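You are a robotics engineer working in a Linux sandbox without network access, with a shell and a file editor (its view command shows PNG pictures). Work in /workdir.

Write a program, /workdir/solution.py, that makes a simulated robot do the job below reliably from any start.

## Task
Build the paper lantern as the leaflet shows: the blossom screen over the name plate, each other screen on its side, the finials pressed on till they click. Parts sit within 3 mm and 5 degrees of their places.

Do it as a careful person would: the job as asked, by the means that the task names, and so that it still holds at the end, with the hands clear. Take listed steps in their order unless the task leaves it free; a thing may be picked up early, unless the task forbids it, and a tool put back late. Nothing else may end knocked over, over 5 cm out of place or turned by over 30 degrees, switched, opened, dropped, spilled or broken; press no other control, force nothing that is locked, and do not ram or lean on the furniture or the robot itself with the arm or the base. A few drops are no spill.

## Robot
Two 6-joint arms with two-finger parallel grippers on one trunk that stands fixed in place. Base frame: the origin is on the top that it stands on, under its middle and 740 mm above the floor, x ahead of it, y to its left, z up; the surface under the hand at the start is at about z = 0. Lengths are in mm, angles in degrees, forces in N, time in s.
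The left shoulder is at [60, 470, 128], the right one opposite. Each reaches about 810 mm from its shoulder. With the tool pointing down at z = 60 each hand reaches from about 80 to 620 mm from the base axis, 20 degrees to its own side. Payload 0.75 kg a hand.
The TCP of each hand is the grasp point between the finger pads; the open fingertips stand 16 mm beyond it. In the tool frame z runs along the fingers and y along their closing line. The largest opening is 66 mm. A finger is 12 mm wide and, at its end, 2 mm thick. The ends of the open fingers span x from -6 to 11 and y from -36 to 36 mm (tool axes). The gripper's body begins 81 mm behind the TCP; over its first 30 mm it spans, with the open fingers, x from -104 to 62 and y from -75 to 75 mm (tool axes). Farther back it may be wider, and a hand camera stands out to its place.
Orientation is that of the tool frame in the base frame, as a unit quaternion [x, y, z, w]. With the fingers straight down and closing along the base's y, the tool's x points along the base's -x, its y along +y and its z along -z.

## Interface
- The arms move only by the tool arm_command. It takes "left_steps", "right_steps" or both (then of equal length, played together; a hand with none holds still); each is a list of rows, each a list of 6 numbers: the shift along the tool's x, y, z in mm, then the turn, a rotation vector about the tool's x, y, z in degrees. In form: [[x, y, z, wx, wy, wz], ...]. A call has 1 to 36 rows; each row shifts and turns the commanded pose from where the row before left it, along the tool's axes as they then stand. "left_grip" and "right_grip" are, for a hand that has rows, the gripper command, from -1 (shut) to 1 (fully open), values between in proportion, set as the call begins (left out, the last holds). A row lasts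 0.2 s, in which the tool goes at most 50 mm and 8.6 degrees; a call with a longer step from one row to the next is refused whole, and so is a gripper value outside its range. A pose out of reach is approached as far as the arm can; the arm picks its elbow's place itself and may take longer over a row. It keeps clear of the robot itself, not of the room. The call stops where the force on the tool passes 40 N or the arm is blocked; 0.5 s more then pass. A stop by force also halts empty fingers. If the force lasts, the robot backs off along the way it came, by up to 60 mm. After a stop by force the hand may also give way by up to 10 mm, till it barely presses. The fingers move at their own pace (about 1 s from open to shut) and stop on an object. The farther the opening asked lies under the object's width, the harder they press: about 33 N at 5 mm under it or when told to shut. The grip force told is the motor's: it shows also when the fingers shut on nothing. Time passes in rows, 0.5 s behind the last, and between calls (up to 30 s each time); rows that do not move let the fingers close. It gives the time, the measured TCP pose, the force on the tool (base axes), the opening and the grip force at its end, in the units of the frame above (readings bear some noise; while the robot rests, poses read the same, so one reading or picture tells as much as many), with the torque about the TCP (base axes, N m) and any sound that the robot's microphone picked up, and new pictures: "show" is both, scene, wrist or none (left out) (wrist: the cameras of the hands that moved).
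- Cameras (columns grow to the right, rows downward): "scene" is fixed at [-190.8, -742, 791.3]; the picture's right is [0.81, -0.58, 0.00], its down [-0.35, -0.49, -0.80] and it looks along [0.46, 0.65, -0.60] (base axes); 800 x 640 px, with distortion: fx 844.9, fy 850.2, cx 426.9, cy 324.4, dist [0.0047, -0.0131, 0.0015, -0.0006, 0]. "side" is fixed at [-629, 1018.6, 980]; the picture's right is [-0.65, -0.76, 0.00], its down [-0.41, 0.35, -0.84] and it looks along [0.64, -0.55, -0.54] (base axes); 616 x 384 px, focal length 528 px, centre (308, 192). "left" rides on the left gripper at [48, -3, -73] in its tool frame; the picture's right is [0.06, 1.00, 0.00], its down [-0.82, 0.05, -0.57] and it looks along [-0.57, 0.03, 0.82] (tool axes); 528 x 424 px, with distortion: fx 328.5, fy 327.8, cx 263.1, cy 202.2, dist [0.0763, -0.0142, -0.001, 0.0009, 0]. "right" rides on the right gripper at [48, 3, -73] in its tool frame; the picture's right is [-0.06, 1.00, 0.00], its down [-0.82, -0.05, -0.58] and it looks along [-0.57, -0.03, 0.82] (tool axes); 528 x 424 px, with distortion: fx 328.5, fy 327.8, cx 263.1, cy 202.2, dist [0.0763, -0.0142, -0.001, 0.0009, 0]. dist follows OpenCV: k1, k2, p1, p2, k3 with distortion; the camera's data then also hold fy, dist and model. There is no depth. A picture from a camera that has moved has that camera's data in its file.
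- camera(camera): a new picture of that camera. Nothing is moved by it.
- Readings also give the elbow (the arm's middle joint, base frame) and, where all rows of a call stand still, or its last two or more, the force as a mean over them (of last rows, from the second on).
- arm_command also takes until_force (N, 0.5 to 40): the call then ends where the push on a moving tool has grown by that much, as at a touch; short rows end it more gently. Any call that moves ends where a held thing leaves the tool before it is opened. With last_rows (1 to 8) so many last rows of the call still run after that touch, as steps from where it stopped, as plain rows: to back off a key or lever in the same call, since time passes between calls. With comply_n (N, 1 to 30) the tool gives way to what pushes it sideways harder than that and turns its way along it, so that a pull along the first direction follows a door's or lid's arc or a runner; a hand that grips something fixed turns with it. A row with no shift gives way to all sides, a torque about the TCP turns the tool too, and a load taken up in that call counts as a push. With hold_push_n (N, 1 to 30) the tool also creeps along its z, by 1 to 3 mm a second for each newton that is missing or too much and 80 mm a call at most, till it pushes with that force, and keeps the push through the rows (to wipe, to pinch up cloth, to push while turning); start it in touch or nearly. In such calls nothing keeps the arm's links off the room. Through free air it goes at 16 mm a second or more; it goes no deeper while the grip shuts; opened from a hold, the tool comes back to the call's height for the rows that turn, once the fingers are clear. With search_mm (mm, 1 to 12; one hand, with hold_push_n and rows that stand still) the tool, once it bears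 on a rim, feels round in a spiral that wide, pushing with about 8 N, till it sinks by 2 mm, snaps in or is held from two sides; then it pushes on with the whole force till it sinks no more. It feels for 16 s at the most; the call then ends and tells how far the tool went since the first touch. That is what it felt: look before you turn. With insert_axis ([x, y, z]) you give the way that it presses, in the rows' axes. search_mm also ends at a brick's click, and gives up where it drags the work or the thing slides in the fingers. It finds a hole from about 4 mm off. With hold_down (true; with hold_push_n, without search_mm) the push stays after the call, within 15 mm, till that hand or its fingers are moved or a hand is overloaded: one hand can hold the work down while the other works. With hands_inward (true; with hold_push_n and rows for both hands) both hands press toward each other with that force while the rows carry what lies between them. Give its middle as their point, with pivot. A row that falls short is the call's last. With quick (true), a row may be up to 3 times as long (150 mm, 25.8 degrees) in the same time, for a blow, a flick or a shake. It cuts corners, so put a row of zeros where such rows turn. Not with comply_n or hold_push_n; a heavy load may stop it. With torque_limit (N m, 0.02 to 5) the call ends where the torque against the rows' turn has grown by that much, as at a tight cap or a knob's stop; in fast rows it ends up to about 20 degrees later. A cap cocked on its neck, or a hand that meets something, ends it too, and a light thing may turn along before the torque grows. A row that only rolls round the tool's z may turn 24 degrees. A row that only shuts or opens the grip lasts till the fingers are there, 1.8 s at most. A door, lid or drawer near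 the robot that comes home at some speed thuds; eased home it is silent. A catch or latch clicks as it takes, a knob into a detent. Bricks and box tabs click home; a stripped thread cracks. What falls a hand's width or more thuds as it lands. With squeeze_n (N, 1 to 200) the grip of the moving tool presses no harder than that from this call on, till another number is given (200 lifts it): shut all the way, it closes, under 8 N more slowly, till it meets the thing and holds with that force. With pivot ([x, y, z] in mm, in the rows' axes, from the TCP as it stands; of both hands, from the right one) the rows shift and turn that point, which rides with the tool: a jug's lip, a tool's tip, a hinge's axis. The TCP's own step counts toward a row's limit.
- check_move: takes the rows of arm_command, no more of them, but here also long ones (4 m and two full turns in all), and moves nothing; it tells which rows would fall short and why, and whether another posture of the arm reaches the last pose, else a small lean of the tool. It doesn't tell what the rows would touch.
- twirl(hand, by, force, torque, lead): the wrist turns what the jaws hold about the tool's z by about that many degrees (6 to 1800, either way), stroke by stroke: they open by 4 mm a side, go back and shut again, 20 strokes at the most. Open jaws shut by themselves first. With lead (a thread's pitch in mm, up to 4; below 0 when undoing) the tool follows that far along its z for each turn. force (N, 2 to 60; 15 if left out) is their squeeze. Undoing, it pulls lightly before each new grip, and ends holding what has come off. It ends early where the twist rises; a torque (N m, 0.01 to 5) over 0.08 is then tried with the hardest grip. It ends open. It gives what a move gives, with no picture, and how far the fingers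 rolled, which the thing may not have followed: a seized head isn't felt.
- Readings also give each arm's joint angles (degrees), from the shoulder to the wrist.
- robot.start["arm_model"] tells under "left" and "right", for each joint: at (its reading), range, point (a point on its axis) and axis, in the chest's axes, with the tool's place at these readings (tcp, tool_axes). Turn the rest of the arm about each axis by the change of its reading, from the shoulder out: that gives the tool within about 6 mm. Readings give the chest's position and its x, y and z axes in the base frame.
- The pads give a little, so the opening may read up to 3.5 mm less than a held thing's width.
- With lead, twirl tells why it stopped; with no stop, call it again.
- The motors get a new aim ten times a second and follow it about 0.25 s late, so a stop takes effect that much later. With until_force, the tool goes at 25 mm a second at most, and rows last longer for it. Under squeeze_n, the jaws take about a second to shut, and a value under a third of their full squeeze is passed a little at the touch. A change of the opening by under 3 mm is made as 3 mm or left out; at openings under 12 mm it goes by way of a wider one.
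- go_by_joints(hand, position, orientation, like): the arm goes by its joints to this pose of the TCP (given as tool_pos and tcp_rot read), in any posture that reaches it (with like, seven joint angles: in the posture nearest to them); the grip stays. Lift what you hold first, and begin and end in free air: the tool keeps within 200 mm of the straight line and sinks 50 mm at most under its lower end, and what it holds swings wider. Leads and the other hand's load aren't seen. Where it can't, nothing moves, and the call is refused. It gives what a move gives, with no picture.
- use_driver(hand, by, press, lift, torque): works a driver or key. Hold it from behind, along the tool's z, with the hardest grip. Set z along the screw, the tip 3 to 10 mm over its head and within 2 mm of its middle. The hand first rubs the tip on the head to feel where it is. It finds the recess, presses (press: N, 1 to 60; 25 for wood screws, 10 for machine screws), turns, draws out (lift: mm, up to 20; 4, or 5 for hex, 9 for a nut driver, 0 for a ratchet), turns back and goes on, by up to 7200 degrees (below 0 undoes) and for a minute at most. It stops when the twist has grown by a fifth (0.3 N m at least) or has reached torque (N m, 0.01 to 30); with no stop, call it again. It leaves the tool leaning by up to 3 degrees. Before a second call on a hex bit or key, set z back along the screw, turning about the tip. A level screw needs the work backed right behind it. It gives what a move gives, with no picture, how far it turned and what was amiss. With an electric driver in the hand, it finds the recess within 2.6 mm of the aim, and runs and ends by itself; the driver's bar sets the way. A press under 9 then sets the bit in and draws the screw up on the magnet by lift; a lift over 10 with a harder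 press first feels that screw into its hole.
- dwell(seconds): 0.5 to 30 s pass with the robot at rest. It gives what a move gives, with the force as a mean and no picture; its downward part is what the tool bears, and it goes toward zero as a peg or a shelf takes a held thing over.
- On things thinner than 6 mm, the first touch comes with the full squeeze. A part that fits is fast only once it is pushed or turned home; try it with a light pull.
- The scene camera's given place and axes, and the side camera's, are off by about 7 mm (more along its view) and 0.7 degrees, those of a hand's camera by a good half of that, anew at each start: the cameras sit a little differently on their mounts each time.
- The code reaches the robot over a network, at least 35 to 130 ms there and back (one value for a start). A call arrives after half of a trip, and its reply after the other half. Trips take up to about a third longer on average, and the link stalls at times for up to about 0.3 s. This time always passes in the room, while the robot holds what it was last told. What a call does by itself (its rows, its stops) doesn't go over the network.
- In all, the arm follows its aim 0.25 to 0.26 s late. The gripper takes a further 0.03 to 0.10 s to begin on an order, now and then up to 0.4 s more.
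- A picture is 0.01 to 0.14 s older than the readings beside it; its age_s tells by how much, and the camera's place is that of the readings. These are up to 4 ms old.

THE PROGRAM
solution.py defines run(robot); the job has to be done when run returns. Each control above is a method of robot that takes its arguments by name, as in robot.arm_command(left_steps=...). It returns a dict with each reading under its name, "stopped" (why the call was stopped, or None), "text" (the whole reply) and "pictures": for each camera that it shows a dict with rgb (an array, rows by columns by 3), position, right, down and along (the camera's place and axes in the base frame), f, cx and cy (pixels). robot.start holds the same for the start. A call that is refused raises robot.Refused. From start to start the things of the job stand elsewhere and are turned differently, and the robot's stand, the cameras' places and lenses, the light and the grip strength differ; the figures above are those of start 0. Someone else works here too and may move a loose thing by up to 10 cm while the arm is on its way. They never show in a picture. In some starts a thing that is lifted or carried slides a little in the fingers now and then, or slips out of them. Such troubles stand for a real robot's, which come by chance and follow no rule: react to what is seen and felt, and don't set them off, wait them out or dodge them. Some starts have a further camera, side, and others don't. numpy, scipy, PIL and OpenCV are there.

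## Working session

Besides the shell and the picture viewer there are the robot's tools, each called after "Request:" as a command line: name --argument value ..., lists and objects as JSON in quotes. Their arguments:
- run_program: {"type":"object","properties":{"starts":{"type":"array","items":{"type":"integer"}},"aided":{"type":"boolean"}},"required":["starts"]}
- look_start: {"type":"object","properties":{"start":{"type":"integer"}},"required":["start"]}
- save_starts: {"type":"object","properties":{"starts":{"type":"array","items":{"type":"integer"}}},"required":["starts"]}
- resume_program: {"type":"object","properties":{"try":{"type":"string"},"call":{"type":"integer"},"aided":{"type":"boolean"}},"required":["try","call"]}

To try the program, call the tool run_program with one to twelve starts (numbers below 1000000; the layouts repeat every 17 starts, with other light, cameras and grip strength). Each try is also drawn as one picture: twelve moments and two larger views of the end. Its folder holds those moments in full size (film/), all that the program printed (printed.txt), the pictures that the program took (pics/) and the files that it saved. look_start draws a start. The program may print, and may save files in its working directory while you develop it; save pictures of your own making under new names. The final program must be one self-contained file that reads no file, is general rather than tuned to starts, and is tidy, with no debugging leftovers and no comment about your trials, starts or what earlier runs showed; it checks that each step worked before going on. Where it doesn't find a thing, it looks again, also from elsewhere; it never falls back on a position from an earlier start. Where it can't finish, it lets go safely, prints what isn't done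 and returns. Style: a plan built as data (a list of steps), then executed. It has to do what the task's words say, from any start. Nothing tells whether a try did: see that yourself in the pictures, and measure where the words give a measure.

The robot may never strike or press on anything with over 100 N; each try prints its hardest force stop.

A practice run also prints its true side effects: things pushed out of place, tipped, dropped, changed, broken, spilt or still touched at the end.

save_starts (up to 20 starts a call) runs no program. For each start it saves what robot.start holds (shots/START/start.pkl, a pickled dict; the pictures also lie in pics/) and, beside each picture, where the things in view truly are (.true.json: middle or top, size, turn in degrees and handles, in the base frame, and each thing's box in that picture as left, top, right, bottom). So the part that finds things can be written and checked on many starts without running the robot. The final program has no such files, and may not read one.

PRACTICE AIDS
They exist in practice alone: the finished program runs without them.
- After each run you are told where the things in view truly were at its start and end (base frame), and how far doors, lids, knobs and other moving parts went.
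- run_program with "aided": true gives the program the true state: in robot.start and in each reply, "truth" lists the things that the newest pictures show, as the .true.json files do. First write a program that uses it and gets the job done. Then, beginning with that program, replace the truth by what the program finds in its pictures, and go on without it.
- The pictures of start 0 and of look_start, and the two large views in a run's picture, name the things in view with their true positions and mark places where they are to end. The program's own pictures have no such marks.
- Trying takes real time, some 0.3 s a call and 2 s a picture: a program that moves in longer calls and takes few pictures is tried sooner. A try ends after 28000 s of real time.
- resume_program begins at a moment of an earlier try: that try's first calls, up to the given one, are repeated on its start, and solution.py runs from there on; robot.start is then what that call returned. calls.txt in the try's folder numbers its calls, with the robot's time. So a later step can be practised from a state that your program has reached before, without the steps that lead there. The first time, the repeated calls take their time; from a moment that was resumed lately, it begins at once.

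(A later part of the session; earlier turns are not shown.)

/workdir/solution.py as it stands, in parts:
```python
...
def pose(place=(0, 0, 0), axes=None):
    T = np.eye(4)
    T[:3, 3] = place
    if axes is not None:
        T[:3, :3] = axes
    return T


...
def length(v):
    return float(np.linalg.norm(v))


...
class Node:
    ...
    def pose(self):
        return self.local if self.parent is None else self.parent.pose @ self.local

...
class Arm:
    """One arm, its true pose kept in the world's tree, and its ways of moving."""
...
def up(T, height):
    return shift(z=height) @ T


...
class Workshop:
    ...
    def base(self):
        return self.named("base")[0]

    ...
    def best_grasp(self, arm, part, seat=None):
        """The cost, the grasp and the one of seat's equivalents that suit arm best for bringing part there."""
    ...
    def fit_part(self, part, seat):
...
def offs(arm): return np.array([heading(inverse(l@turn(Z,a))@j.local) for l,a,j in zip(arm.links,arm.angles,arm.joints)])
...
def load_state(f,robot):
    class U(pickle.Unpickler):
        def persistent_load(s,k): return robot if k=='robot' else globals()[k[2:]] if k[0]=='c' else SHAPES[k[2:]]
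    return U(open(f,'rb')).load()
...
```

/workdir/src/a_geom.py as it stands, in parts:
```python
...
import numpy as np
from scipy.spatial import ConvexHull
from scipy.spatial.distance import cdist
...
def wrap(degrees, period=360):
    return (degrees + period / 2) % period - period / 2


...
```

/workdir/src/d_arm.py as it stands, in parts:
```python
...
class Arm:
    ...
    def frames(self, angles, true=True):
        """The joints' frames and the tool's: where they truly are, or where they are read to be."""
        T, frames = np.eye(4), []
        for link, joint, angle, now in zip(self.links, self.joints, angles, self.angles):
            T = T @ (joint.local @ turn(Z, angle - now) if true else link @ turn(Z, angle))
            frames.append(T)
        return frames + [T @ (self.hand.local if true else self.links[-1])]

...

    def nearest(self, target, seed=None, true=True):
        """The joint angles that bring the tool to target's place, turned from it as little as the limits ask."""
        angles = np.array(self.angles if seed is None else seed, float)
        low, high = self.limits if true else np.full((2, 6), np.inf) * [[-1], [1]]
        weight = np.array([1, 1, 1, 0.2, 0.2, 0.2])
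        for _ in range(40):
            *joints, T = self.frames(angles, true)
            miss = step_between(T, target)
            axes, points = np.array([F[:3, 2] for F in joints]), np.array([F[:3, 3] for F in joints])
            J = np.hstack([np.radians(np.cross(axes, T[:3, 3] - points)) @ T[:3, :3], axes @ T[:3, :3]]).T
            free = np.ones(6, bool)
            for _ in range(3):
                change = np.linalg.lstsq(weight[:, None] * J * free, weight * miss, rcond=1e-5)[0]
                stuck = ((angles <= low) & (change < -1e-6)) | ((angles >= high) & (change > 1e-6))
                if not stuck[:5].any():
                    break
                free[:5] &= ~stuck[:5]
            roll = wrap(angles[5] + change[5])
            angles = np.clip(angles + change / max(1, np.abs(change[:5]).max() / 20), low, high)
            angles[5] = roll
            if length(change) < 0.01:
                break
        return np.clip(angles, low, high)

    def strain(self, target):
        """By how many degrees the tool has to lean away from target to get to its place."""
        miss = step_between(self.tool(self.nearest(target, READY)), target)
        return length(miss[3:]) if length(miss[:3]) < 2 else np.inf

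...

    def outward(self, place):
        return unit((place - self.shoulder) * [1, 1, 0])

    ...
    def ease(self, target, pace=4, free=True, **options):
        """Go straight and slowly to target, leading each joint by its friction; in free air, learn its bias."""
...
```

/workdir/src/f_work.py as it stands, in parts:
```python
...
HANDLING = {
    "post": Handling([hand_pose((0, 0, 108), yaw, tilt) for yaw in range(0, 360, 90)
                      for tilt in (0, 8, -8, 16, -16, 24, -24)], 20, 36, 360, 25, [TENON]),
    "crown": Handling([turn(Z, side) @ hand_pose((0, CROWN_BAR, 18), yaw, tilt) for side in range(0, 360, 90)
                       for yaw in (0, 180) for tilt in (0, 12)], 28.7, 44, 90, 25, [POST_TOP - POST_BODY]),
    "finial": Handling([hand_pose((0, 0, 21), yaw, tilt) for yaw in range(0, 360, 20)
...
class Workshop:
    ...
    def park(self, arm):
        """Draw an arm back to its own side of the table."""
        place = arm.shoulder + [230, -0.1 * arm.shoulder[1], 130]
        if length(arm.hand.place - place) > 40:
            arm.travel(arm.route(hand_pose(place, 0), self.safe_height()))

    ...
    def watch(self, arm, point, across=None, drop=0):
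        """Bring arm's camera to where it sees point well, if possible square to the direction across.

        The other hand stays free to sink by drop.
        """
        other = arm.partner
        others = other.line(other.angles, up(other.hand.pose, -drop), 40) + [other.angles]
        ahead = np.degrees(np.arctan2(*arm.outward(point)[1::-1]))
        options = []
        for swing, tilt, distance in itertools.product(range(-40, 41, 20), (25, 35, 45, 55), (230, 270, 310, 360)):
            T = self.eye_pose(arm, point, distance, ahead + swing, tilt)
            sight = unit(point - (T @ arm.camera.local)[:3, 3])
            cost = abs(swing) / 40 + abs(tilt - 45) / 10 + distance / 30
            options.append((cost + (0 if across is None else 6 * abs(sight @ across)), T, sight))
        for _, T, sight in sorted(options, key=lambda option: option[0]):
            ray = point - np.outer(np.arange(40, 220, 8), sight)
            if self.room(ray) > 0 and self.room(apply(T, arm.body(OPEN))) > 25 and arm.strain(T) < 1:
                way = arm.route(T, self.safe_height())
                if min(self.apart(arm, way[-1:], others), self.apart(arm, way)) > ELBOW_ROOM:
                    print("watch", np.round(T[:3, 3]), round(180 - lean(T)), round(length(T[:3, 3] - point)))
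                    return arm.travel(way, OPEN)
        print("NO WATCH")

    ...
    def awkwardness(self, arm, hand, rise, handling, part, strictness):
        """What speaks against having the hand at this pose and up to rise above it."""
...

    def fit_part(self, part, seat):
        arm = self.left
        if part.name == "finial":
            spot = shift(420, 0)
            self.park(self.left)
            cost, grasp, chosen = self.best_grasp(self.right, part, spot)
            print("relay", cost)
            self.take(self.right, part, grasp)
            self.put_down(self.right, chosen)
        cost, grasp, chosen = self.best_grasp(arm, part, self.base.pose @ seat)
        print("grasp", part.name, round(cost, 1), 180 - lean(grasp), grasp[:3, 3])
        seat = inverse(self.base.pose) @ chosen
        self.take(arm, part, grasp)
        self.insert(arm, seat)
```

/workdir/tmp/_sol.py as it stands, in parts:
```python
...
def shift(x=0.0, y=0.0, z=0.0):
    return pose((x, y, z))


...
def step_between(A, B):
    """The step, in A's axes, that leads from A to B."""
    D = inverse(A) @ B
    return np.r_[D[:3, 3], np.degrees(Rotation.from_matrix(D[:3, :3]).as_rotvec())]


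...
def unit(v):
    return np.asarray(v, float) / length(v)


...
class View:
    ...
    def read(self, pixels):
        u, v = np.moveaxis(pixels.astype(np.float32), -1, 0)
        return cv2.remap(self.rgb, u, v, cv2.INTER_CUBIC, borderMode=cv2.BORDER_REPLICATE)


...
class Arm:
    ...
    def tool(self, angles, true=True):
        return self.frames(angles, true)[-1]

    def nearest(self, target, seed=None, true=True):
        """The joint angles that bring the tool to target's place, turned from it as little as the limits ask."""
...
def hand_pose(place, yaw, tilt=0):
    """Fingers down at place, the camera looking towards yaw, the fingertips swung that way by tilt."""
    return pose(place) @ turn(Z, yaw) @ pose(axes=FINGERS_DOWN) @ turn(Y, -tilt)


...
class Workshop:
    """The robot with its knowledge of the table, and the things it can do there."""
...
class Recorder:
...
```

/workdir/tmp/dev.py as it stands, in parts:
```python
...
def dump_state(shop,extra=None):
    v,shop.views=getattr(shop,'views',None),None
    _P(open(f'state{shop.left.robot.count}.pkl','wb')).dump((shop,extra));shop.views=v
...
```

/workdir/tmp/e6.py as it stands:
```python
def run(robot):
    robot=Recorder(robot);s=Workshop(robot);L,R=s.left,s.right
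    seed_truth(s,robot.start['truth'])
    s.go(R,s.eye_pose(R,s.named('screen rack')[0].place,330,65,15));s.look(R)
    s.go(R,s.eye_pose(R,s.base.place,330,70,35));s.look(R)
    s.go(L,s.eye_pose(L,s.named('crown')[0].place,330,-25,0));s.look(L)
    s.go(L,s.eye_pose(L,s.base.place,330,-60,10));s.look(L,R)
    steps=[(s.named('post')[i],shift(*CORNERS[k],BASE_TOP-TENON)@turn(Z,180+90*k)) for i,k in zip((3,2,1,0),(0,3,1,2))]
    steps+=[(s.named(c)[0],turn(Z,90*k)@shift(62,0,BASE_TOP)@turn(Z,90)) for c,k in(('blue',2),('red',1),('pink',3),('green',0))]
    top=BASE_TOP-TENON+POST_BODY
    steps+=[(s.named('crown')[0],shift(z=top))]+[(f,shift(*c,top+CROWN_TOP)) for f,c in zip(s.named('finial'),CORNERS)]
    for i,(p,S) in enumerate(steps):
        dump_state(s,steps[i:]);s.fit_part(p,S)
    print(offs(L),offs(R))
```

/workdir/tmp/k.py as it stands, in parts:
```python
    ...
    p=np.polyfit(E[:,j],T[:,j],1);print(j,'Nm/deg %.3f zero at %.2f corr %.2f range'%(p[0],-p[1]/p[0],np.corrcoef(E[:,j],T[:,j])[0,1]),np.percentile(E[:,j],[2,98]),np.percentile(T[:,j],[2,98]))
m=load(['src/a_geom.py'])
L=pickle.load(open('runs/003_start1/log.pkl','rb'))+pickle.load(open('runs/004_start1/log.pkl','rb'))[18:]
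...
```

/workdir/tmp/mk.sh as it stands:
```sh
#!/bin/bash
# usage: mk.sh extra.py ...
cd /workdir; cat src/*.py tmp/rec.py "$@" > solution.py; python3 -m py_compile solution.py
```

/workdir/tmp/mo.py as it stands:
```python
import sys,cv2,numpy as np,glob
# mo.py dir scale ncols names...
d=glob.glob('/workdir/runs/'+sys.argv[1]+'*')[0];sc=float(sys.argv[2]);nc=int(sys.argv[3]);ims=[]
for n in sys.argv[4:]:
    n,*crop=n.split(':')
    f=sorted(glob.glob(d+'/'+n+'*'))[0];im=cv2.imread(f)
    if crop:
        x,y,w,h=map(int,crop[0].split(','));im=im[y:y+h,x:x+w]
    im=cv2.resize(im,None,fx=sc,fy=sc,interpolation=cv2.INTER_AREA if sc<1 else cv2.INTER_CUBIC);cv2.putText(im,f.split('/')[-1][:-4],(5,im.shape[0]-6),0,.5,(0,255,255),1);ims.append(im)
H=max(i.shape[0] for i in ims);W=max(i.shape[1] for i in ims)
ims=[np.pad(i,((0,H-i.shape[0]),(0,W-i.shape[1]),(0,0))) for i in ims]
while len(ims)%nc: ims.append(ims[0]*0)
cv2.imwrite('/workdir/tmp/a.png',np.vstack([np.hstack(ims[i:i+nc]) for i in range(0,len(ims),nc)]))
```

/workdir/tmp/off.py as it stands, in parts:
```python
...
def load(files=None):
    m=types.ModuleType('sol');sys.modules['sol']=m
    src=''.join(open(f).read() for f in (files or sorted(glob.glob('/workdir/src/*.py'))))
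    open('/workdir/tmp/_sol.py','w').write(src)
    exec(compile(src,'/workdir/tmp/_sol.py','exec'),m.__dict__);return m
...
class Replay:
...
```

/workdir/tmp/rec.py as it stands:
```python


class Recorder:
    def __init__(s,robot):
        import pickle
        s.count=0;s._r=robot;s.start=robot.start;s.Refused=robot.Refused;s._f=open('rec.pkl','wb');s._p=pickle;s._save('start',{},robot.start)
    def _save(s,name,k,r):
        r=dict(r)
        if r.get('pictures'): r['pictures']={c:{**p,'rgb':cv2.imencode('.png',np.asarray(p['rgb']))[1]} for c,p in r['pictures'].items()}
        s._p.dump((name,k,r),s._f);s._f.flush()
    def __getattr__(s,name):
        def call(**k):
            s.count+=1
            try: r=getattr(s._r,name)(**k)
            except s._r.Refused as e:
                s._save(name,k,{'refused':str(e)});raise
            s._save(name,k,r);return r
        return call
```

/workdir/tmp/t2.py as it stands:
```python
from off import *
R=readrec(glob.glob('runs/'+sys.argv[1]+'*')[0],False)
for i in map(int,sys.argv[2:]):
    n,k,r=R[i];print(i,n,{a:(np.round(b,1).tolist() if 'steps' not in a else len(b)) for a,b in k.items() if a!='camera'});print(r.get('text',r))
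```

```bash
cd /workdir; grep -v '^look' runs/016_start1/printed.txt | cut -c1-75 | grep -E "hover|SEATED|down (8|104|0|16)" ; ls runs/016_start1/state*; python3 tmp/mo.py 016 0.6 2 $(cd runs/016_start1; ls o34[0-2]*) o360_right o366_right
```

```text
  hover 15.0 9 [-0.71  0.19 25.99 -0.17  0.1  -0.23] [0.2  0.31 0.26]
  hover 15.0 4.5 [-0.41  0.56 20.21 -0.09  0.31  0.28] [0.19 0.39 0.26]
  down 8.0 [-0.37 -0.47  8.45  0.05  0.27  0.28] [-0.6 -0.1  1.6]
  down 0 [-0.04 -0.45  1.23 -0.21  0.11 -0.04] [-0.8 -0.6  0.7]
SEATED post [ 0.39 -0.56 -0.52 -0.12 -0.2  -0.39]
  hover 15.0 9 [ 0.25  0.1  23.79 -0.08 -0.15 -0.01] [0.25 0.23 0.23]
  hover 15.0 4.5 [ 0.08  0.78 21.24 -0.04 -0.14  0.  ] [0.22 0.22 0.22]
  down 8.0 [-0.43 -0.34 10.35 -0.19  0.08 -0.02] [ 0.2 -0.3  1.9]
  down 0 [-0.15 -0.26  0.6  -0.12  0.11 -0.05] [ 0.2 -0.8  1.2]
SEATED post [-0.08  0.2  -0.59  0.1  -0.21  0.14]
  hover 15.0 9 [ 0.05 -0.51 23.98  0.06  0.29  0.14] [0.27 0.21 0.26]
  hover 15.0 4.5 [ 0.36 -0.65 19.96  0.    0.24 -0.51] [0.32 0.2  0.24]
  down 8.0 [-0.1  -0.4   8.16 -0.01 -0.47  0.18] [1.  0.  1.1]
  down 0 [-0.53 -0.3   0.38  0.02 -0.33  0.24] [-0.1  0.5  1.9]
SEATED post [-0.9  -0.47 -0.51 -0.05  0.15 -0.13]
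  hover 15.0 9 [-1.28  0.05 25.88  0.07  0.13 -0.01] [0.19 0.37 0.23]
  hover 15.0 4.5 [-0.34  0.44 20.22  0.02  0.13 -0.02] [0.18 0.36 0.21]
  down 8.0 [ 0.24 -0.1   8.14  0.04 -0.07 -0.02] [-0.1  0.2  1.2]
  down 0 [-0.44 -0.3  -0.25  0.07 -0.07  0.02] [ 0.  -0.5  1.7]
SEATED post [-0.78 -0.44 -0.5   0.03  0.23 -0.15]
  hover 134.0 9 [ -0.83   0.75 141.74  -0.06   0.04  -0.13] [0.22 0.27 0.18
  hover 134.0 4.5 [ -0.44  -0.07 139.36  -0.3   -0.     0.2 ] [0.22 0.26 0.
  hover 111.0 9 [ -0.28   0.14 119.65   0.06   0.16   0.  ] [0.23 0.25 0.16
  hover 111.0 4.5 [  0.26  -0.05 114.31   0.07  -0.06   0.02] [0.24 0.24 0.
  down 104.0 [  0.23  -0.36 103.07  -0.11  -0.11  -0.06] [ 0.9 -2.7  1.5]
  down 0 [-0.97 -0.29  0.77 -0.54 -0.12 -0.22] [0.  0.  4.9]
SEATED blue [-0.93  0.17  0.71  0.   -0.04 -0.3 ]
  hover 134.0 9 [  0.24   0.86 142.32  -0.02  -0.07  -0.17] [0.17 0.64 0.32
  hover 134.0 4.5 [ -0.14   0.41 137.28  -0.18  -0.01  -0.13] [0.17 0.61 0.
  hover 111.0 9 [ -1.1   -0.13 119.97  -0.1    0.19   0.1 ] [0.19 0.74 0.35
  hover 111.0 4.5 [  0.01   0.33 116.97   0.11   0.04   0.19] [0.17 0.74 0.
  down 104.0 [ -0.26   0.33 104.58   0.1    0.12   0.14] [ 2.8 -1.6  2.1]
  down 0 [-1.58 -1.12  2.24  0.32  0.05 -0.39] [ 0.  -1.3  2. ]
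SEATED red [-1.56 -0.86  1.41 -0.32 -0.03 -0.05]
  hover 134.0 9 [ -0.43   1.87 142.39   0.17   0.02  -0.02] [0.23 0.4  0.21
  hover 134.0 4.5 [  0.31   1.2  138.72   0.27  -0.08  -0.01] [0.22 0.38 0.
  hover 134.0 3 [  0.22  -0.68 137.66  -0.21  -0.04  -0.01] [0.22 0.38 0.19
  hover 111.0 9 [ -0.3    0.24 118.94  -0.17  -0.06  -0.02] [0.21 0.39 0.21
  hover 111.0 4.5 [ -1.3    1.53 115.23   0.28  -0.02   0.02] [0.2  0.38 0.
  hover 111.0 3 [ -0.68  -0.59 114.01  -0.12   0.11  -0.  ] [0.21 0.39 0.2 
  down 104.0 [  0.33  -0.27 104.16  -0.07  -0.07   0.19] [ 0.3 -1.6  1.9]
  down 0 [-0.77 -0.5   1.42  0.29 -0.51  0.17] [ 0.6 -0.9  5.1]
SEATED pink [-1.23 -0.9   0.58 -0.02  0.11  0.09]
  hover 134.0 9 [  0.54  -0.5  140.97  -0.06  -0.01  -0.43] [0.21 0.4  0.17
  hover 134.0 4.5 [  0.13  -0.54 140.33  -0.25   0.01   0.03] [0.21 0.38 0.
  hover 111.0 9 [ -0.41  -0.89 118.72   0.05   0.17   0.02] [0.22 0.37 0.16
  hover 111.0 4.5 [ -0.66  -0.28 114.65  -0.04   0.12   0.02] [0.22 0.36 0.
  down 104.0 [  0.23   0.21 104.42  -0.15  -0.34  -0.  ] [ 0.8 -4.4  1. ]
  down 0 [-0.3   2.05  0.86 -0.08 -0.34 -0.09] [-0.4 -1.   0.8]
SEATED green [-0.15  1.99  0.38  1.29 -0.24 -0.24]
  hover 23.0 9 [-0.98 -1.12 30.3  -0.37 -0.02  0.12] [0.19 0.21 0.18]
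  hover 23.0 4.5 [-0.63 -0.79 27.28 -0.2  -0.09 -0.13] [0.19 0.2  0.17]
  hover 23.0 3 [ 0.25  0.03 25.17  0.1  -0.28 -0.08] [0.18 0.19 0.16]
  down 16.0 [-0.14  0.22 17.22  0.21  0.1   0.04] [ 1.3 -0.8  0.7]
  down 0 [-0.58 -0.25 -0.58 -0.04  0.21  0.01] [-0.1 -0.7  0.3]
SEATED crown [-0.4  -0.11 -0.73 -0.03 -0.06  0.21]
runs/016_start1/state104.pkl
runs/016_start1/state136.pkl
runs/016_start1/state180.pkl
runs/016_start1/state224.pkl
runs/016_start1/state274.pkl
runs/016_start1/state318.pkl
runs/016_start1/state355.pkl
runs/016_start1/state41.pkl
runs/016_start1/state72.pkl
runs/016_start1/state9.pkl
```

View /workdir/tmp/a.png

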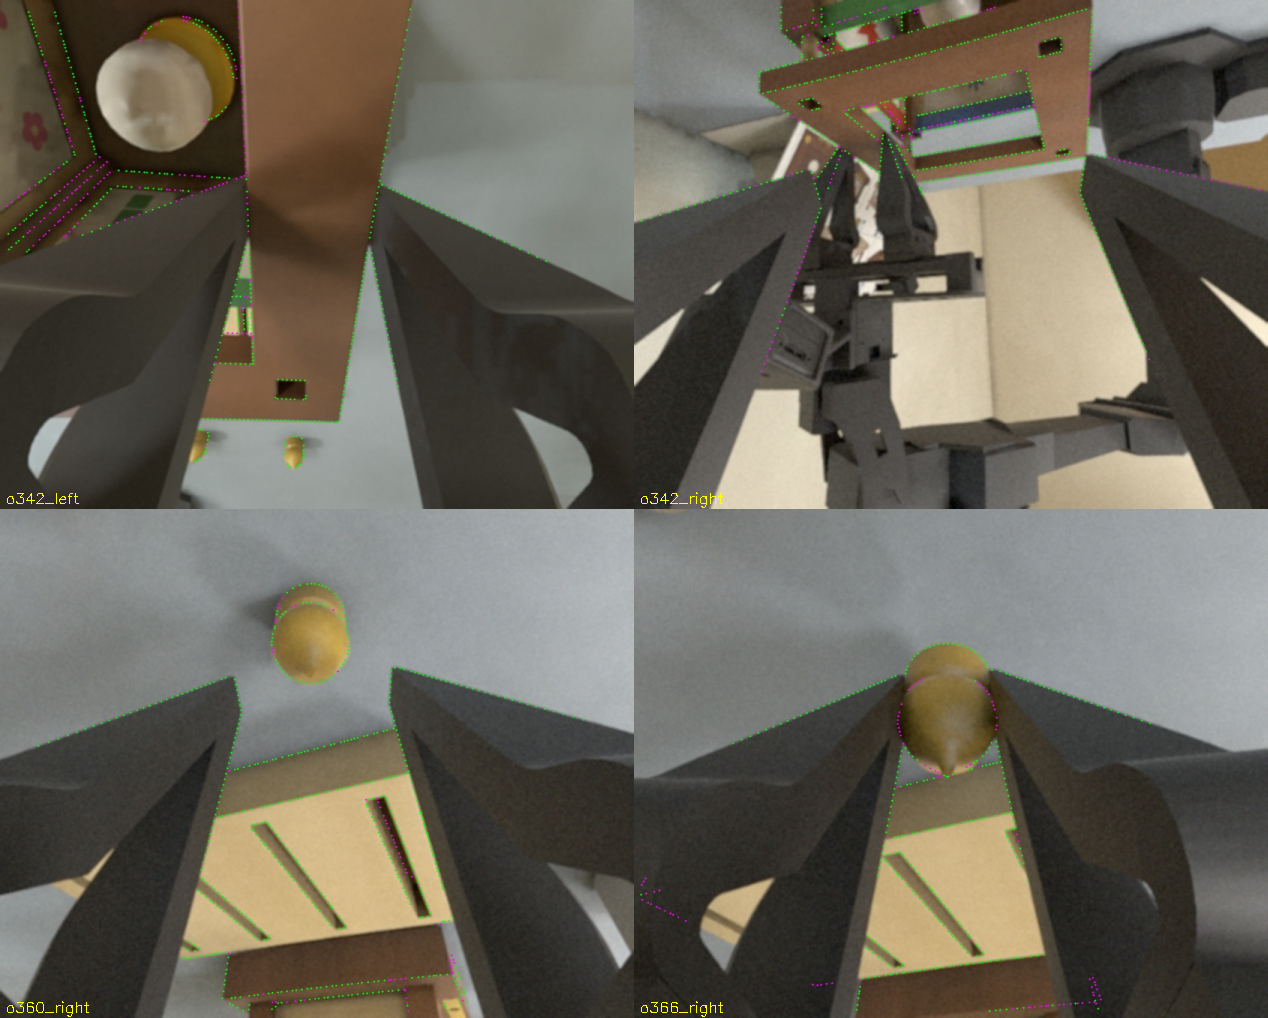

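```bash
cd /workdir && cat > tmp/t9.py <<'E'
from off import *
m=load()
class R: start=pickle.load(open('shots/1/start.pkl','rb'))
s=m.Workshop(R);L=s.left
for x,y in((420,0),(400,20),(370,20)):
  for tilt in (0,10,20):
    for z in(21,94,216):
        T=m.hand_pose((x,y,z),-52,tilt);a=L.nearest(T,m.READY);print(x,y,tilt,z,a,m.step_between(L.tool(a),T))
E
python3 tmp/t9.py
```

```text
420 0 0 21 [52.54 61.32 28.48  0.   90.24  0.52] [-0. -0. -0.  0.  0. -0.]
420 0 0 94 [ 52.54  61.54  14.     0.   101.89   0.52] [-0.03 -0.   -0.01 -0.03  2.62 -0.  ]
420 0 0 216 [ 52.55  49.85  14.     0.   100.33   0.52] [-0.18 -0.   -0.04 -0.15 15.86 -0.  ]
420 0 10 21 [52.58 48.48 53.94 -0.11 67.63  0.58] [-0. -0.  0. -0.  0. -0.]
420 0 10 94 [52.58 45.98 44.58 -0.1  79.49  0.56] [-0. -0. -0. -0.  0.  0.]
420 0 10 216 [ 52.58  49.85  14.    -0.11 100.3    0.51] [-0.07 -0.   -0.01 -0.06  5.89 -0.  ]
420 0 20 21 [52.62 41.26 69.33 -0.28 49.46  0.73] [-0. -0.  0. -0. -0. -0.]
420 0 20 94 [52.62 36.89 62.79 -0.25 60.37  0.67] [-0. -0.  0. -0.  0. -0.]
420 0 20 216 [52.62 38.68 36.1  -0.22 85.27  0.57] [-0. -0. -0. -0. -0.  0.]
400 20 0 21 [52.92 50.19 50.1   0.   79.76  0.89] [-0. -0. -0.  0.  0. -0.]
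400 20 0 94 [52.92 48.43 39.41  0.   92.2   0.89] [-0. -0. -0.  0.  0. -0.]
400 20 0 216 [ 52.92  49.27  14.     0.   108.28   0.89] [-0.1  -0.   -0.03 -0.14  8.5  -0.  ]
400 20 10 21 [52.98 41.77 66.55 -0.19 61.72  1.03] [ 0. -0.  0. -0.  0.  0.]
400 20 10 94 [52.98 37.93 59.2  -0.18 72.91  0.99] [-0. -0. -0. -0.  0. -0.]
400 20 10 216 [ 52.98  43.17  25.99  -0.17 100.88   0.91] [-0. -0. -0. -0. -0.  0.]
400 20 20 21 [53.05 35.83 79.34 -0.51 44.88  1.32] [-0. -0.  0. -0. -0. -0.]
400 20 20 94 [53.05 30.76 73.44 -0.44 55.85  1.2 ] [-0. -0.  0. -0.  0. -0.]
400 20 20 216 [53.05 29.25 52.49 -0.37 78.31  1.03] [-0. -0. -0. -0.  0. -0.]
370 20 0 21 [55.44 45.5  58.98  0.   75.56  3.4 ] [-0.  0.  0.  0.  0.  0.]
370 20 0 94 [55.44 42.5  50.4   0.   87.14  3.4 ] [-0.  0. -0. -0.  0. -0.]
370 20 0 216 [ 55.44  49.08  14.     0.01 113.24   3.41] [-0.04 -0.   -0.02 -0.22  3.72  0.  ]
370 20 10 21 [55.67 38.16 73.21 -0.74 58.7   3.97] [-0. -0. -0.  0. -0.  0.]
370 20 10 94 [55.67 33.8  66.46 -0.68 69.81  3.82] [-0. -0. -0. -0. -0. -0.]
370 20 10 216 [55.67 34.92 41.03 -0.64 94.12  3.54] [-0. -0. -0.  0.  0. -0.]
370 20 20 21 [55.93 32.74 84.94 -1.99 42.42  5.13] [-0.  0.  0. -0. -0. -0.]
370 20 20 94 [55.93 27.29 79.28 -1.67 53.53  4.65] [-0. -0.  0. -0.  0. -0.]
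370 20 20 216 [55.93 24.67 59.98 -1.39 75.44  4.01] [-0. -0. -0.  0. -0.  0.]
```

```bash
cd /workdir && cat >> tmp/off.py <<'E'

class Rc:
    def __init__(s,r): s.r=r;s.start=r.start;s.Refused=r.Refused
    count=property(lambda s:s.r.i)
    def __getattr__(s,n): return getattr(s.r,n)
def from_state(m,run,n):
    m.Recorder=Rc;r=Replay(run);r.i=n
    return (r,)+m.load_state(glob.glob(f'/workdir/runs/{run}*/state{n}.pkl')[0],Rc(r))
E
cat > tmp/t9.py <<'E'
from off import *
m=load(['solution.py'])
r,s,steps=from_state(m,'016',355)
m.Workshop.look=m._look
try: s.fit_part(*steps[0])
except m.Trouble as e: print(e)
L=s.left;p=steps[0][0]
c,g,S=s.best_grasp(L,p,s.base.pose@steps[0][1]);T=m.up(p.pose@g,75)
print(m.offs(L))
a=m.READY
src=m.Arm.frames
def fr(self,ang,true=True):
    print(ang);return src(self,ang,true)
m.Arm.frames=fr
a=L.nearest(T,m.READY)
E
python3 tmp/t9.py | tail -45 | head -24
```

```text
relay 3.870938090046663
TAKE finial [ 0.01  0.12 -0.17 -0.11  0.19  0.05]
  in hand [-0.8   0.03 -0.4   0.13  0.39 -0.01] 20.5
PUT [ 0.24 -0.22 -0.59  0.36  0.   -0.04] [-3.6 -4.6  1.6]
grasp finial 3.5 0.0 [ 0.  0. 21.]Traceback (most recent call last):
  File "/workdir/tmp/t9.py", line 5, in <module>
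    try: s.fit_part(*steps[0])
         ~~~~~~~~~~^^^^^^^^^^^
  File "/workdir/tmp/_sol.py", line 1045, in fit_part
    self.take(arm, part, grasp)
    ~~~~~~~~~^^^^^^^^^^^^^^^^^^
  File "/workdir/tmp/_sol.py", line 954, in take
    self.go(arm, up(part.pose @ grasp, 75), handling.opening)
    ~~~~~~~^^^^^^^^^^^^^^^^^^^^^^^^^^^^^^^^^^^^^^^^^^^^^^^^^^
  File "/workdir/tmp/_sol.py", line 860, in go
    self.park(arm.partner)
    ~~~~~~~~~^^^^^^^^^^^^^
  File "/workdir/tmp/_sol.py", line 867, in park
    arm.travel(arm.route(hand_pose(place, 0), self.safe_height()))
    ~~~~~~~~~~^^^^^^^^^^^^^^^^^^^^^^^^^^^^^^^^^^^^^^^^^^^^^^^^^^^^
  File "/workdir/tmp/_sol.py", line 750, in travel
    self.follow([angles + self.droop(angles)[0] for angles in way], 35, gap=gap)
    ~~~~~~~~~~~^^^^^^^^^^^^^^^^^^^^^^^^^^^^^^^^^^^^^^^^^^^^^^^^^^^^^^^^^^^^^^^^^
  File "/workdir/tmp/_sol.py", line 734, in follow
    self.play(aims[1:] + aims[-1:], **options)
    ~~~~~~~~~^^^^^^^^^^^^^^^^^^^^^^^^^^^^^^^^^
  File "/workdir/tmp/_sol.py", line 700, in play
    reply = self.robot.arm_command(**options)
  File "/workdir/tmp/off.py", line 38, in call
    if s.i>=len(s.R) or (s.stop and s.i>s.stop): raise Done()
                                                 ^^^^^^^^^^^^
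off.Done
```

```bash
cd /workdir && cat > tmp/t9.py <<'E'
from off import *
m=load(['solution.py'])
r,s,steps=from_state(m,'016',355)
L=s.left;rng=np.random.default_rng(0);bad=[]
t=time.time()
for i in range(1500):
    T=m.hand_pose((rng.uniform(150,440),rng.uniform(-60,100),rng.uniform(20,250)),rng.uniform(-180,180),rng.uniform(-20,30))
    a=L.nearest(T,m.READY);e=m.step_between(L.tool(a),T)
    if m.length(e[:3])>2: bad.append((T,a,e))
print(len(bad),time.time()-t)
for T,a,e in bad[:8]: print(T[:3,3],a,e)
src=m.Arm.frames
def fr(self,ang,true=True):
    print(ang);return src(self,ang,true)
m.Arm.frames=fr
a=L.nearest(bad[0][0],m.READY)
E
python3 tmp/t9.py | head -30
```

```text
118 2.873840570449829
[418.95  94.87  23.38] [ 51.07  67.    14.   -15.25 123.   167.25] [ 19.78   4.68  31.78 -14.02  -3.24 -10.84]
[427.59 -36.2  243.7 ] [  51.78   49.53   14.      6.     95.4  -150.93] [ 18.72  13.55  -9.21  13.75 -39.37   7.6 ]
[239.57 -16.83 218.52] [  68.34   49.1    14.      4.49  123.   -145.84] [ 5.15  2.84 -1.67  0.67  1.55  0.98]
[385.58  46.86 240.44] [  36.16   55.48   14.     59.05  123.   -127.78] [14.61 16.26 -5.95 41.06 17.83  1.76]
[260.73  -7.91 248.63] [ 67.19  45.85  14.     0.16 123.   172.  ] [11.22 -2.68 -3.26  0.59 -1.63 -1.81]
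[434.73  75.01 117.54] [  31.98   67.     14.     51.69  123.   -121.98] [12.65 17.13 -5.79 24.32 19.23  1.13]
[320.03 -40.37 234.77] [ 75.5   52.69  14.   -41.73 123.   139.42] [ 40.96 -42.75 -17.08 -18.3   10.53  15.88]
[388.32  33.6  129.62] [ 68.66  67.    14.   -56.39 123.   -47.25] [-13.44  18.39  -6.25  30.48 -32.74  -5.71]
[45.  0. 90.  0. 90.  0.]
[ 34.86  14.42  90.15  20.    77.03 164.19]
[  43.76   34.42   70.15    4.69   87.1  -166.63]
[  45.32   49.64   50.15    2.01  102.03 -175.55]
[  46.39   62.12   30.15   -0.18  114.89 -176.48]
[  46.65   67.     14.     -1.02  123.   -177.36]
[  40.13   67.     14.     18.98  123.   -164.99]
[ 46.3   67.    14.    -1.02 123.   179.15]
[  39.99   67.     14.     18.98  123.   -164.96]
[ 46.23  67.    14.    -1.02 123.   179.15]
[  46.69   67.     14.     -1.25  123.   -175.35]
[  42.69   67.     19.47   11.07  123.   -169.31]
[ 49.24  67.    17.14  -8.93 123.   172.99]
[  42.7    67.     16.16   11.07  123.   -161.67]
[ 49.14  67.    15.06  -8.93 123.   172.72]
[  42.7    67.     14.9    11.07  123.   -161.94]
[ 49.1   67.    14.29  -8.93 123.   172.79]
[  42.7    67.     14.44   11.07  123.   -162.11]
[ 49.09  67.    14.02  -8.93 123.   172.83]
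[  46.89   67.     14.     -1.91  123.   -177.98]
[  40.4    67.     14.     18.09  123.   -158.77]
```

```bash
cd /workdir && python3 - <<'E'
p='src/d_arm.py';s=open(p).read()
old=s[s.index("    def nearest(self"):s.index("    def strain(self")]
new='''    def nearest(self, target, seed=None, true=True):
        """The joint angles that bring the tool to target's place, turned from it as little as the limits ask."""
        angles = np.array(self.angles if seed is None else seed, float)
        low, high = self.limits[:, :5] if true else np.full((2, 5), np.inf) * [[-1], [1]]
        weight, stride, last = np.array([1, 1, 1, 0.2, 0.2, 0.2]), 20.0, np.zeros(5)
        for _ in range(60):
            *joints, T = self.frames(angles, true)
            axes, points = np.array([F[:3, 2] for F in joints]), np.array([F[:3, 3] for F in joints])
            J = np.hstack([np.radians(np.cross(axes, T[:3, 3] - points)) @ T[:3, :3], axes @ T[:3, :3]]).T
            room = np.c_[np.clip([low - angles[:5], high - angles[:5]], -stride, stride), [-360, 360]]
            room[1] = np.maximum(room[1], room[0] + 1e-6)
            change = lsq_linear(weight[:, None] * J, weight * step_between(T, target), room, method="bvls").x
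            angles = np.r_[angles[:5] + change[:5], wrap(angles[5] + change[5])]
            if length(change) < 0.02:
                break
            stride, last = stride * (0.6 if change[:5] @ last < 0 else 1), change[:5]
        return np.clip(angles, *self.limits) if true else angles

'''
s=s.replace(old,new);open(p,'w').write(s)
p='src/a_geom.py';s=open(p).read()
s=s.replace("from scipy.spatial import ConvexHull","from scipy.optimize import lsq_linear\nfrom scipy.spatial import ConvexHull");open(p,'w').write(s)
E
tmp/mk.sh tmp/dev.py tmp/e6.py; python3 tmp/t9.py | head -9
```

```text
0 3.18013334274292Traceback (most recent call last):
  File "/workdir/tmp/t9.py", line 16, in <module>
    a=L.nearest(bad[0][0],m.READY)
                ~~~^^^
IndexError: list index out of range
```

```bash
cd /workdir && python3 - <<'E'
p='src/f_work.py';s=open(p).read()
s=s.replace('''    def fit_part(self, part, seat):''','''    def meeting_place(self):
        """A free spot on the table that both hands reach with ease."""
        def cost(place):
            return sum(min(self.awkwardness(arm, hand_pose(place, arm.bearing(place) + swing, 10), 60,
                                            HANDLING["finial"], None, 2) for swing in (-60, 0, 60))
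                       for arm in (self.left, self.right))

        spots = [np.array([x, y, 21.0]) for x in range(200, 441, 30) for y in range(-75, 76, 30)]
        return shift(*min((spot for spot in spots if self.room(spot[None]) > 40), key=cost)[:2])

    def fit_part(self, part, seat):''').replace("spot = shift(420, 0)\n            self.park(self.left)\n","spot = self.meeting_place()\n").replace('print("relay", cost)','print("relay", cost, spot[:3, 3])')
s=s.replace("ahead = np.degrees(np.arctan2(*arm.outward(point)[1::-1]))","ahead = arm.bearing(point)")
open(p,'w').write(s)
p='src/d_arm.py';s=open(p).read()
s=s.replace('''    def outward(self, place):
        return unit((place - self.shoulder) * [1, 1, 0])''','''    def bearing(self, place):
        return np.degrees(np.arctan2(*(place - self.shoulder)[1::-1]))''')
open(p,'w').write(s)
E
cat > tmp/e7.py <<'E'
def run(robot):
    robot=Recorder(robot);robot.count=355
    s,steps=load_state('/workdir/runs/016_start1/state355.pkl',robot)
    for i,(p,S) in enumerate(steps[:2]):
        dump_state(s,steps[i:]);s.fit_part(p,S)
E
tmp/mk.sh tmp/dev.py tmp/e7.py; sed -n 350,358p runs/016_start1/calls.txt | cut -c1-100
```

```text
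350 492.2 s camera
351 492.3 s camera
352 494.9 s arm_command
353 497.4 s arm_command
354 497.5 s camera
355 497.6 s camera
356 502.7 s arm_command
357 506.8 s arm_command
358 506.9 s camera
```

Request:
resume_program --try "016_start1" --call 355 --aided true

```text
start 1: the program crashed; ended at 617 s after 67 calls; force stops 0; side effects: an finial1 is still touched; picture: runs/017_start1/film.png
truly, at the start (base frame, mm): lantern base middle [234.0, 127.0, 54.0], turned -90.0 degrees; grooved post middle [185.0, 342.0, 81.0], turned -90.0 degrees; grooved post middle [245.0, 342.0, 81.0], turned 0.0 degrees; grooved post middle [185.0, 287.0, 81.0], turned -90.0 degrees; grooved post middle [245.0, 287.0, 81.0], turned 180.0 degrees; pink blossom screen middle [250.0, -95.0, 59.0], turned -90.0 degrees; green bamboo screen middle [150.0, -95.0, 59.0], turned -90.0 degrees; red leaf screen middle [300.0, -95.0, 59.0], turned -90.0 degrees; blue snowflake screen middle [200.0, -95.0, 59.0], turned -90.0 degrees; crown frame middle [379.0, 315.0, 16.0], turned -93.0 degrees; finial middle [152.0, -219.0, 16.0], turned 174.0 degrees; finial middle [187.0, -282.0, 16.0], turned 174.0 degrees; finial middle [318.0, -196.0, 16.0], turned -179.0 degrees; finial middle [298.0, -292.0, 16.0], turned -167.0 degrees; lantern leaflet middle [606.0, 540.0, 133.0], turned -89.0 degrees
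truly, at the end (base frame, mm): lantern base middle [234.0, 127.0, 54.0], turned -90.0 degrees; grooved post middle [172.0, 189.0, 93.0], turned -90.0 degrees; grooved post middle [296.0, 189.0, 93.0], turned 180.0 degrees; grooved post middle [171.0, 65.0, 93.0], turned 0.0 degrees; grooved post middle [295.0, 65.0, 93.0], turned 90.0 degrees; pink blossom screen middle [172.0, 128.0, 88.0], turned -90.0 degrees; green bamboo screen middle [233.0, 65.0, 88.0], turned 0.0 degrees; red leaf screen middle [296.0, 127.0, 88.0], turned -91.0 degrees; blue snowflake screen middle [234.0, 189.0, 88.0], turned 0.0 degrees; crown frame middle [234.0, 127.0, 150.0], turned 180.0 degrees; finial middle [295.0, 65.0, 172.0], turned 151.0 degrees; finial middle [376.0, -10.0, 211.0], turned 175.0 degrees; finial middle [318.0, -196.0, 16.0], turned -179.0 degrees; finial middle [298.0, -292.0, 16.0], turned -167.0 degrees; lantern leaflet middle [606.0, 540.0, 133.0], turned -89.0 degrees
2', "left joints allow a turn about the tool's z of: [170.0, -180.0]"]
16 [297.01  64.54 174.16] [-0.6 -0.6 16.3] ['t: 580.4', "left joints allow a turn about the tool's z of: [170.0, -180.0]", 'heard: snap']
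24 [297.92  61.8  172.75] [-0.6 -0.5 27.2] ['t: 582.6', "left joints allow a turn about the tool's z of: [170.0, -180.0]"]
30 [297.63  60.88 173.05] [-0.1  0.8 32.7] ['t: 584.9', "left joints allow a turn about the tool's z of: [170.0, -180.0]"]
look 406 lr post:8/0.75 post:8/1.00 post:59/0.69 screen rack:32/0.69 blue:33/0.94 green:52/0.92 crown:396/0.37 finial:77/0.35
  pressed [-3.55  3.76 -0.44  2.81  4.61  0.02] [-0.1  0.8 32.7]
look 410 lr post:8/0.62 post:7/0.57 post:8/0.88 post:36/0.81 screen rack:86/0.91 blue:33/0.88 green:73/0.81 crown:396/0.87 finial:72/0.10 finial:13/1.00
SEATED finial [-7.51 -2.99 -1.04  3.01  4.86  0.61]
relay 0.22266002484475517 [380. -15.   0.]
look 412 r base:12/0.67 screen rack:214/0.96 finial:53/0.81 finial:35/0.94 finial:8/1.00
look 414 r screen rack:163/0.94 finial:65/0.75 finial:42/0.93
TAKE finial [ 0.02 -0.03  0.56 -0.16 -0.07  0.12]
look 420 r screen rack:107/0.87 finial:81/0.57 finial:20/0.95
  in hand [-0.18  0.05 -1.23  0.06  1.36  0.  ] 20.7
Traceback (most recent call last):
  File "solution.py", line 1118, in run
    dump_state(s,steps[i:]);s.fit_part(p,S)
                            ~~~~~~~~~~^^^^^
  File "solution.py", line 1045, in fit_part
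    self.put_down(self.right, chosen)
    ~~~~~~~~~~~~~^^^^^^^^^^^^^^^^^^^^
  File "solution.py", line 1019, in put_down
    self.go(arm, up(place @ inverse(part.local), 30))
    ~~~~~~~^^^^^^^^^^^^^^^^^^^^^^^^^^^^^^^^^^^^^^^^^^
  File "solution.py", line 856, in go
    arm.travel(way, gap)
    ~~~~~~~~~~^^^^^^^^^^
  File "solution.py", line 745, in travel
    self.follow([angles + self.droop(angles)[0] for angles in way], 35, gap=gap)
    ~~~~~~~~~~~^^^^^^^^^^^^^^^^^^^^^^^^^^^^^^^^^^^^^^^^^^^^^^^^^^^^^^^^^^^^^^^^^
  File "solution.py", line 729, in follow
    self.play(aims[1:] + aims[-1:], **options)
    ~~~~~~~~~^^^^^^^^^^^^^^^^^^^^^^^^^^^^^^^^^
  File "solution.py", line 701, in play
    raise Trouble(f"the {self.side} arm did not get through: {reply['stopped'] or 'out of reach'}")
<run_path>.Trouble: the right arm did not get through: out of reach
```

```bash
cd /workdir && grep -v '^look' runs/017_start1/printed.txt | cut -c1-125 | head -24; python3 tmp/t2.py 017 67 | grep -E "^[0-9]|reach|right_(joint|tool)|left_tool"; python3 tmp/mo.py 017 0.6 2 $(cd runs/017_start1; ls o39[5-9]* o40[0-2]* | tail -2) o406_right o410_right
```

```text
relay 0.37960534912916416 [380. -15.   0.]
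TAKE finial [ 0.94  0.64 -0.65  0.    0.11 -0.07]
  in hand [-0.27  0.05 -0.37 -0.13  0.16  0.02] 20.7
PUT [ 0.15  0.16  0.15 -0.02 -0.18 -0.04] [ 2.   0.6 -1. ]
grasp finial 2.6 0.0 [ 0.  0. 21.]
TAKE finial [ 0.35 -0.36  0.78 -0.05  0.19  0.06]
  in hand [-0.21  0.09 -3.    0.25  0.43 -0.02] 20.9
watch [ 225. -106.  298.] 45 228
  hover 11 9 [ 0.02 -1.24 18.4  -0.25 -0.21 -0.29] [0.22 0.29 0.42]
  hover 11 4.5 [ 0.06  0.22 14.37  0.06 -0.16 -0.32] [0.2  0.28 0.4 ]
  down 4 [ 0.09 -0.17  3.81  0.13 -0.02 -0.  ] [ 3.4 -5.5  0.2]
8 [296.8   65.19 175.47] [ 0.5 -2.7  9.7] ['t: 578.2', "left joints allow a turn about the tool's z of: [170.0, -180.0]"]
16 [297.01  64.54 174.16] [-0.6 -0.6 16.3] ['t: 580.4', "left joints allow a turn about the tool's z of: [170.0, -180.0]", 'h
24 [297.92  61.8  172.75] [-0.6 -0.5 27.2] ['t: 582.6', "left joints allow a turn about the tool's z of: [170.0, -180.0]"]
30 [297.63  60.88 173.05] [-0.1  0.8 32.7] ['t: 584.9', "left joints allow a turn about the tool's z of: [170.0, -180.0]"]
  pressed [-3.55  3.76 -0.44  2.81  4.61  0.02] [-0.1  0.8 32.7]
SEATED finial [-7.51 -2.99 -1.04  3.01  4.86  0.61]
relay 0.22266002484475517 [380. -15.   0.]
TAKE finial [ 0.02 -0.03  0.56 -0.16 -0.07  0.12]
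  in hand [-0.18  0.05 -1.23  0.06  1.36  0.  ] 20.7
Traceback (most recent call last):
67 arm_command {'right_steps': 31}
left_tool_pos: [294.9, 419.8, 249.7]
right_tool_pos: [376.9, -13.8, 215.1]
right_joint angles: [54.5, 49.0, 0.0, 14.6, 2.0, 110.3, -6.1]
right hand out of reach, approached as far as the arm can: row 25 (row 25: the arm is stretched; short by 9.0 mm and 1.0 degrees)
```

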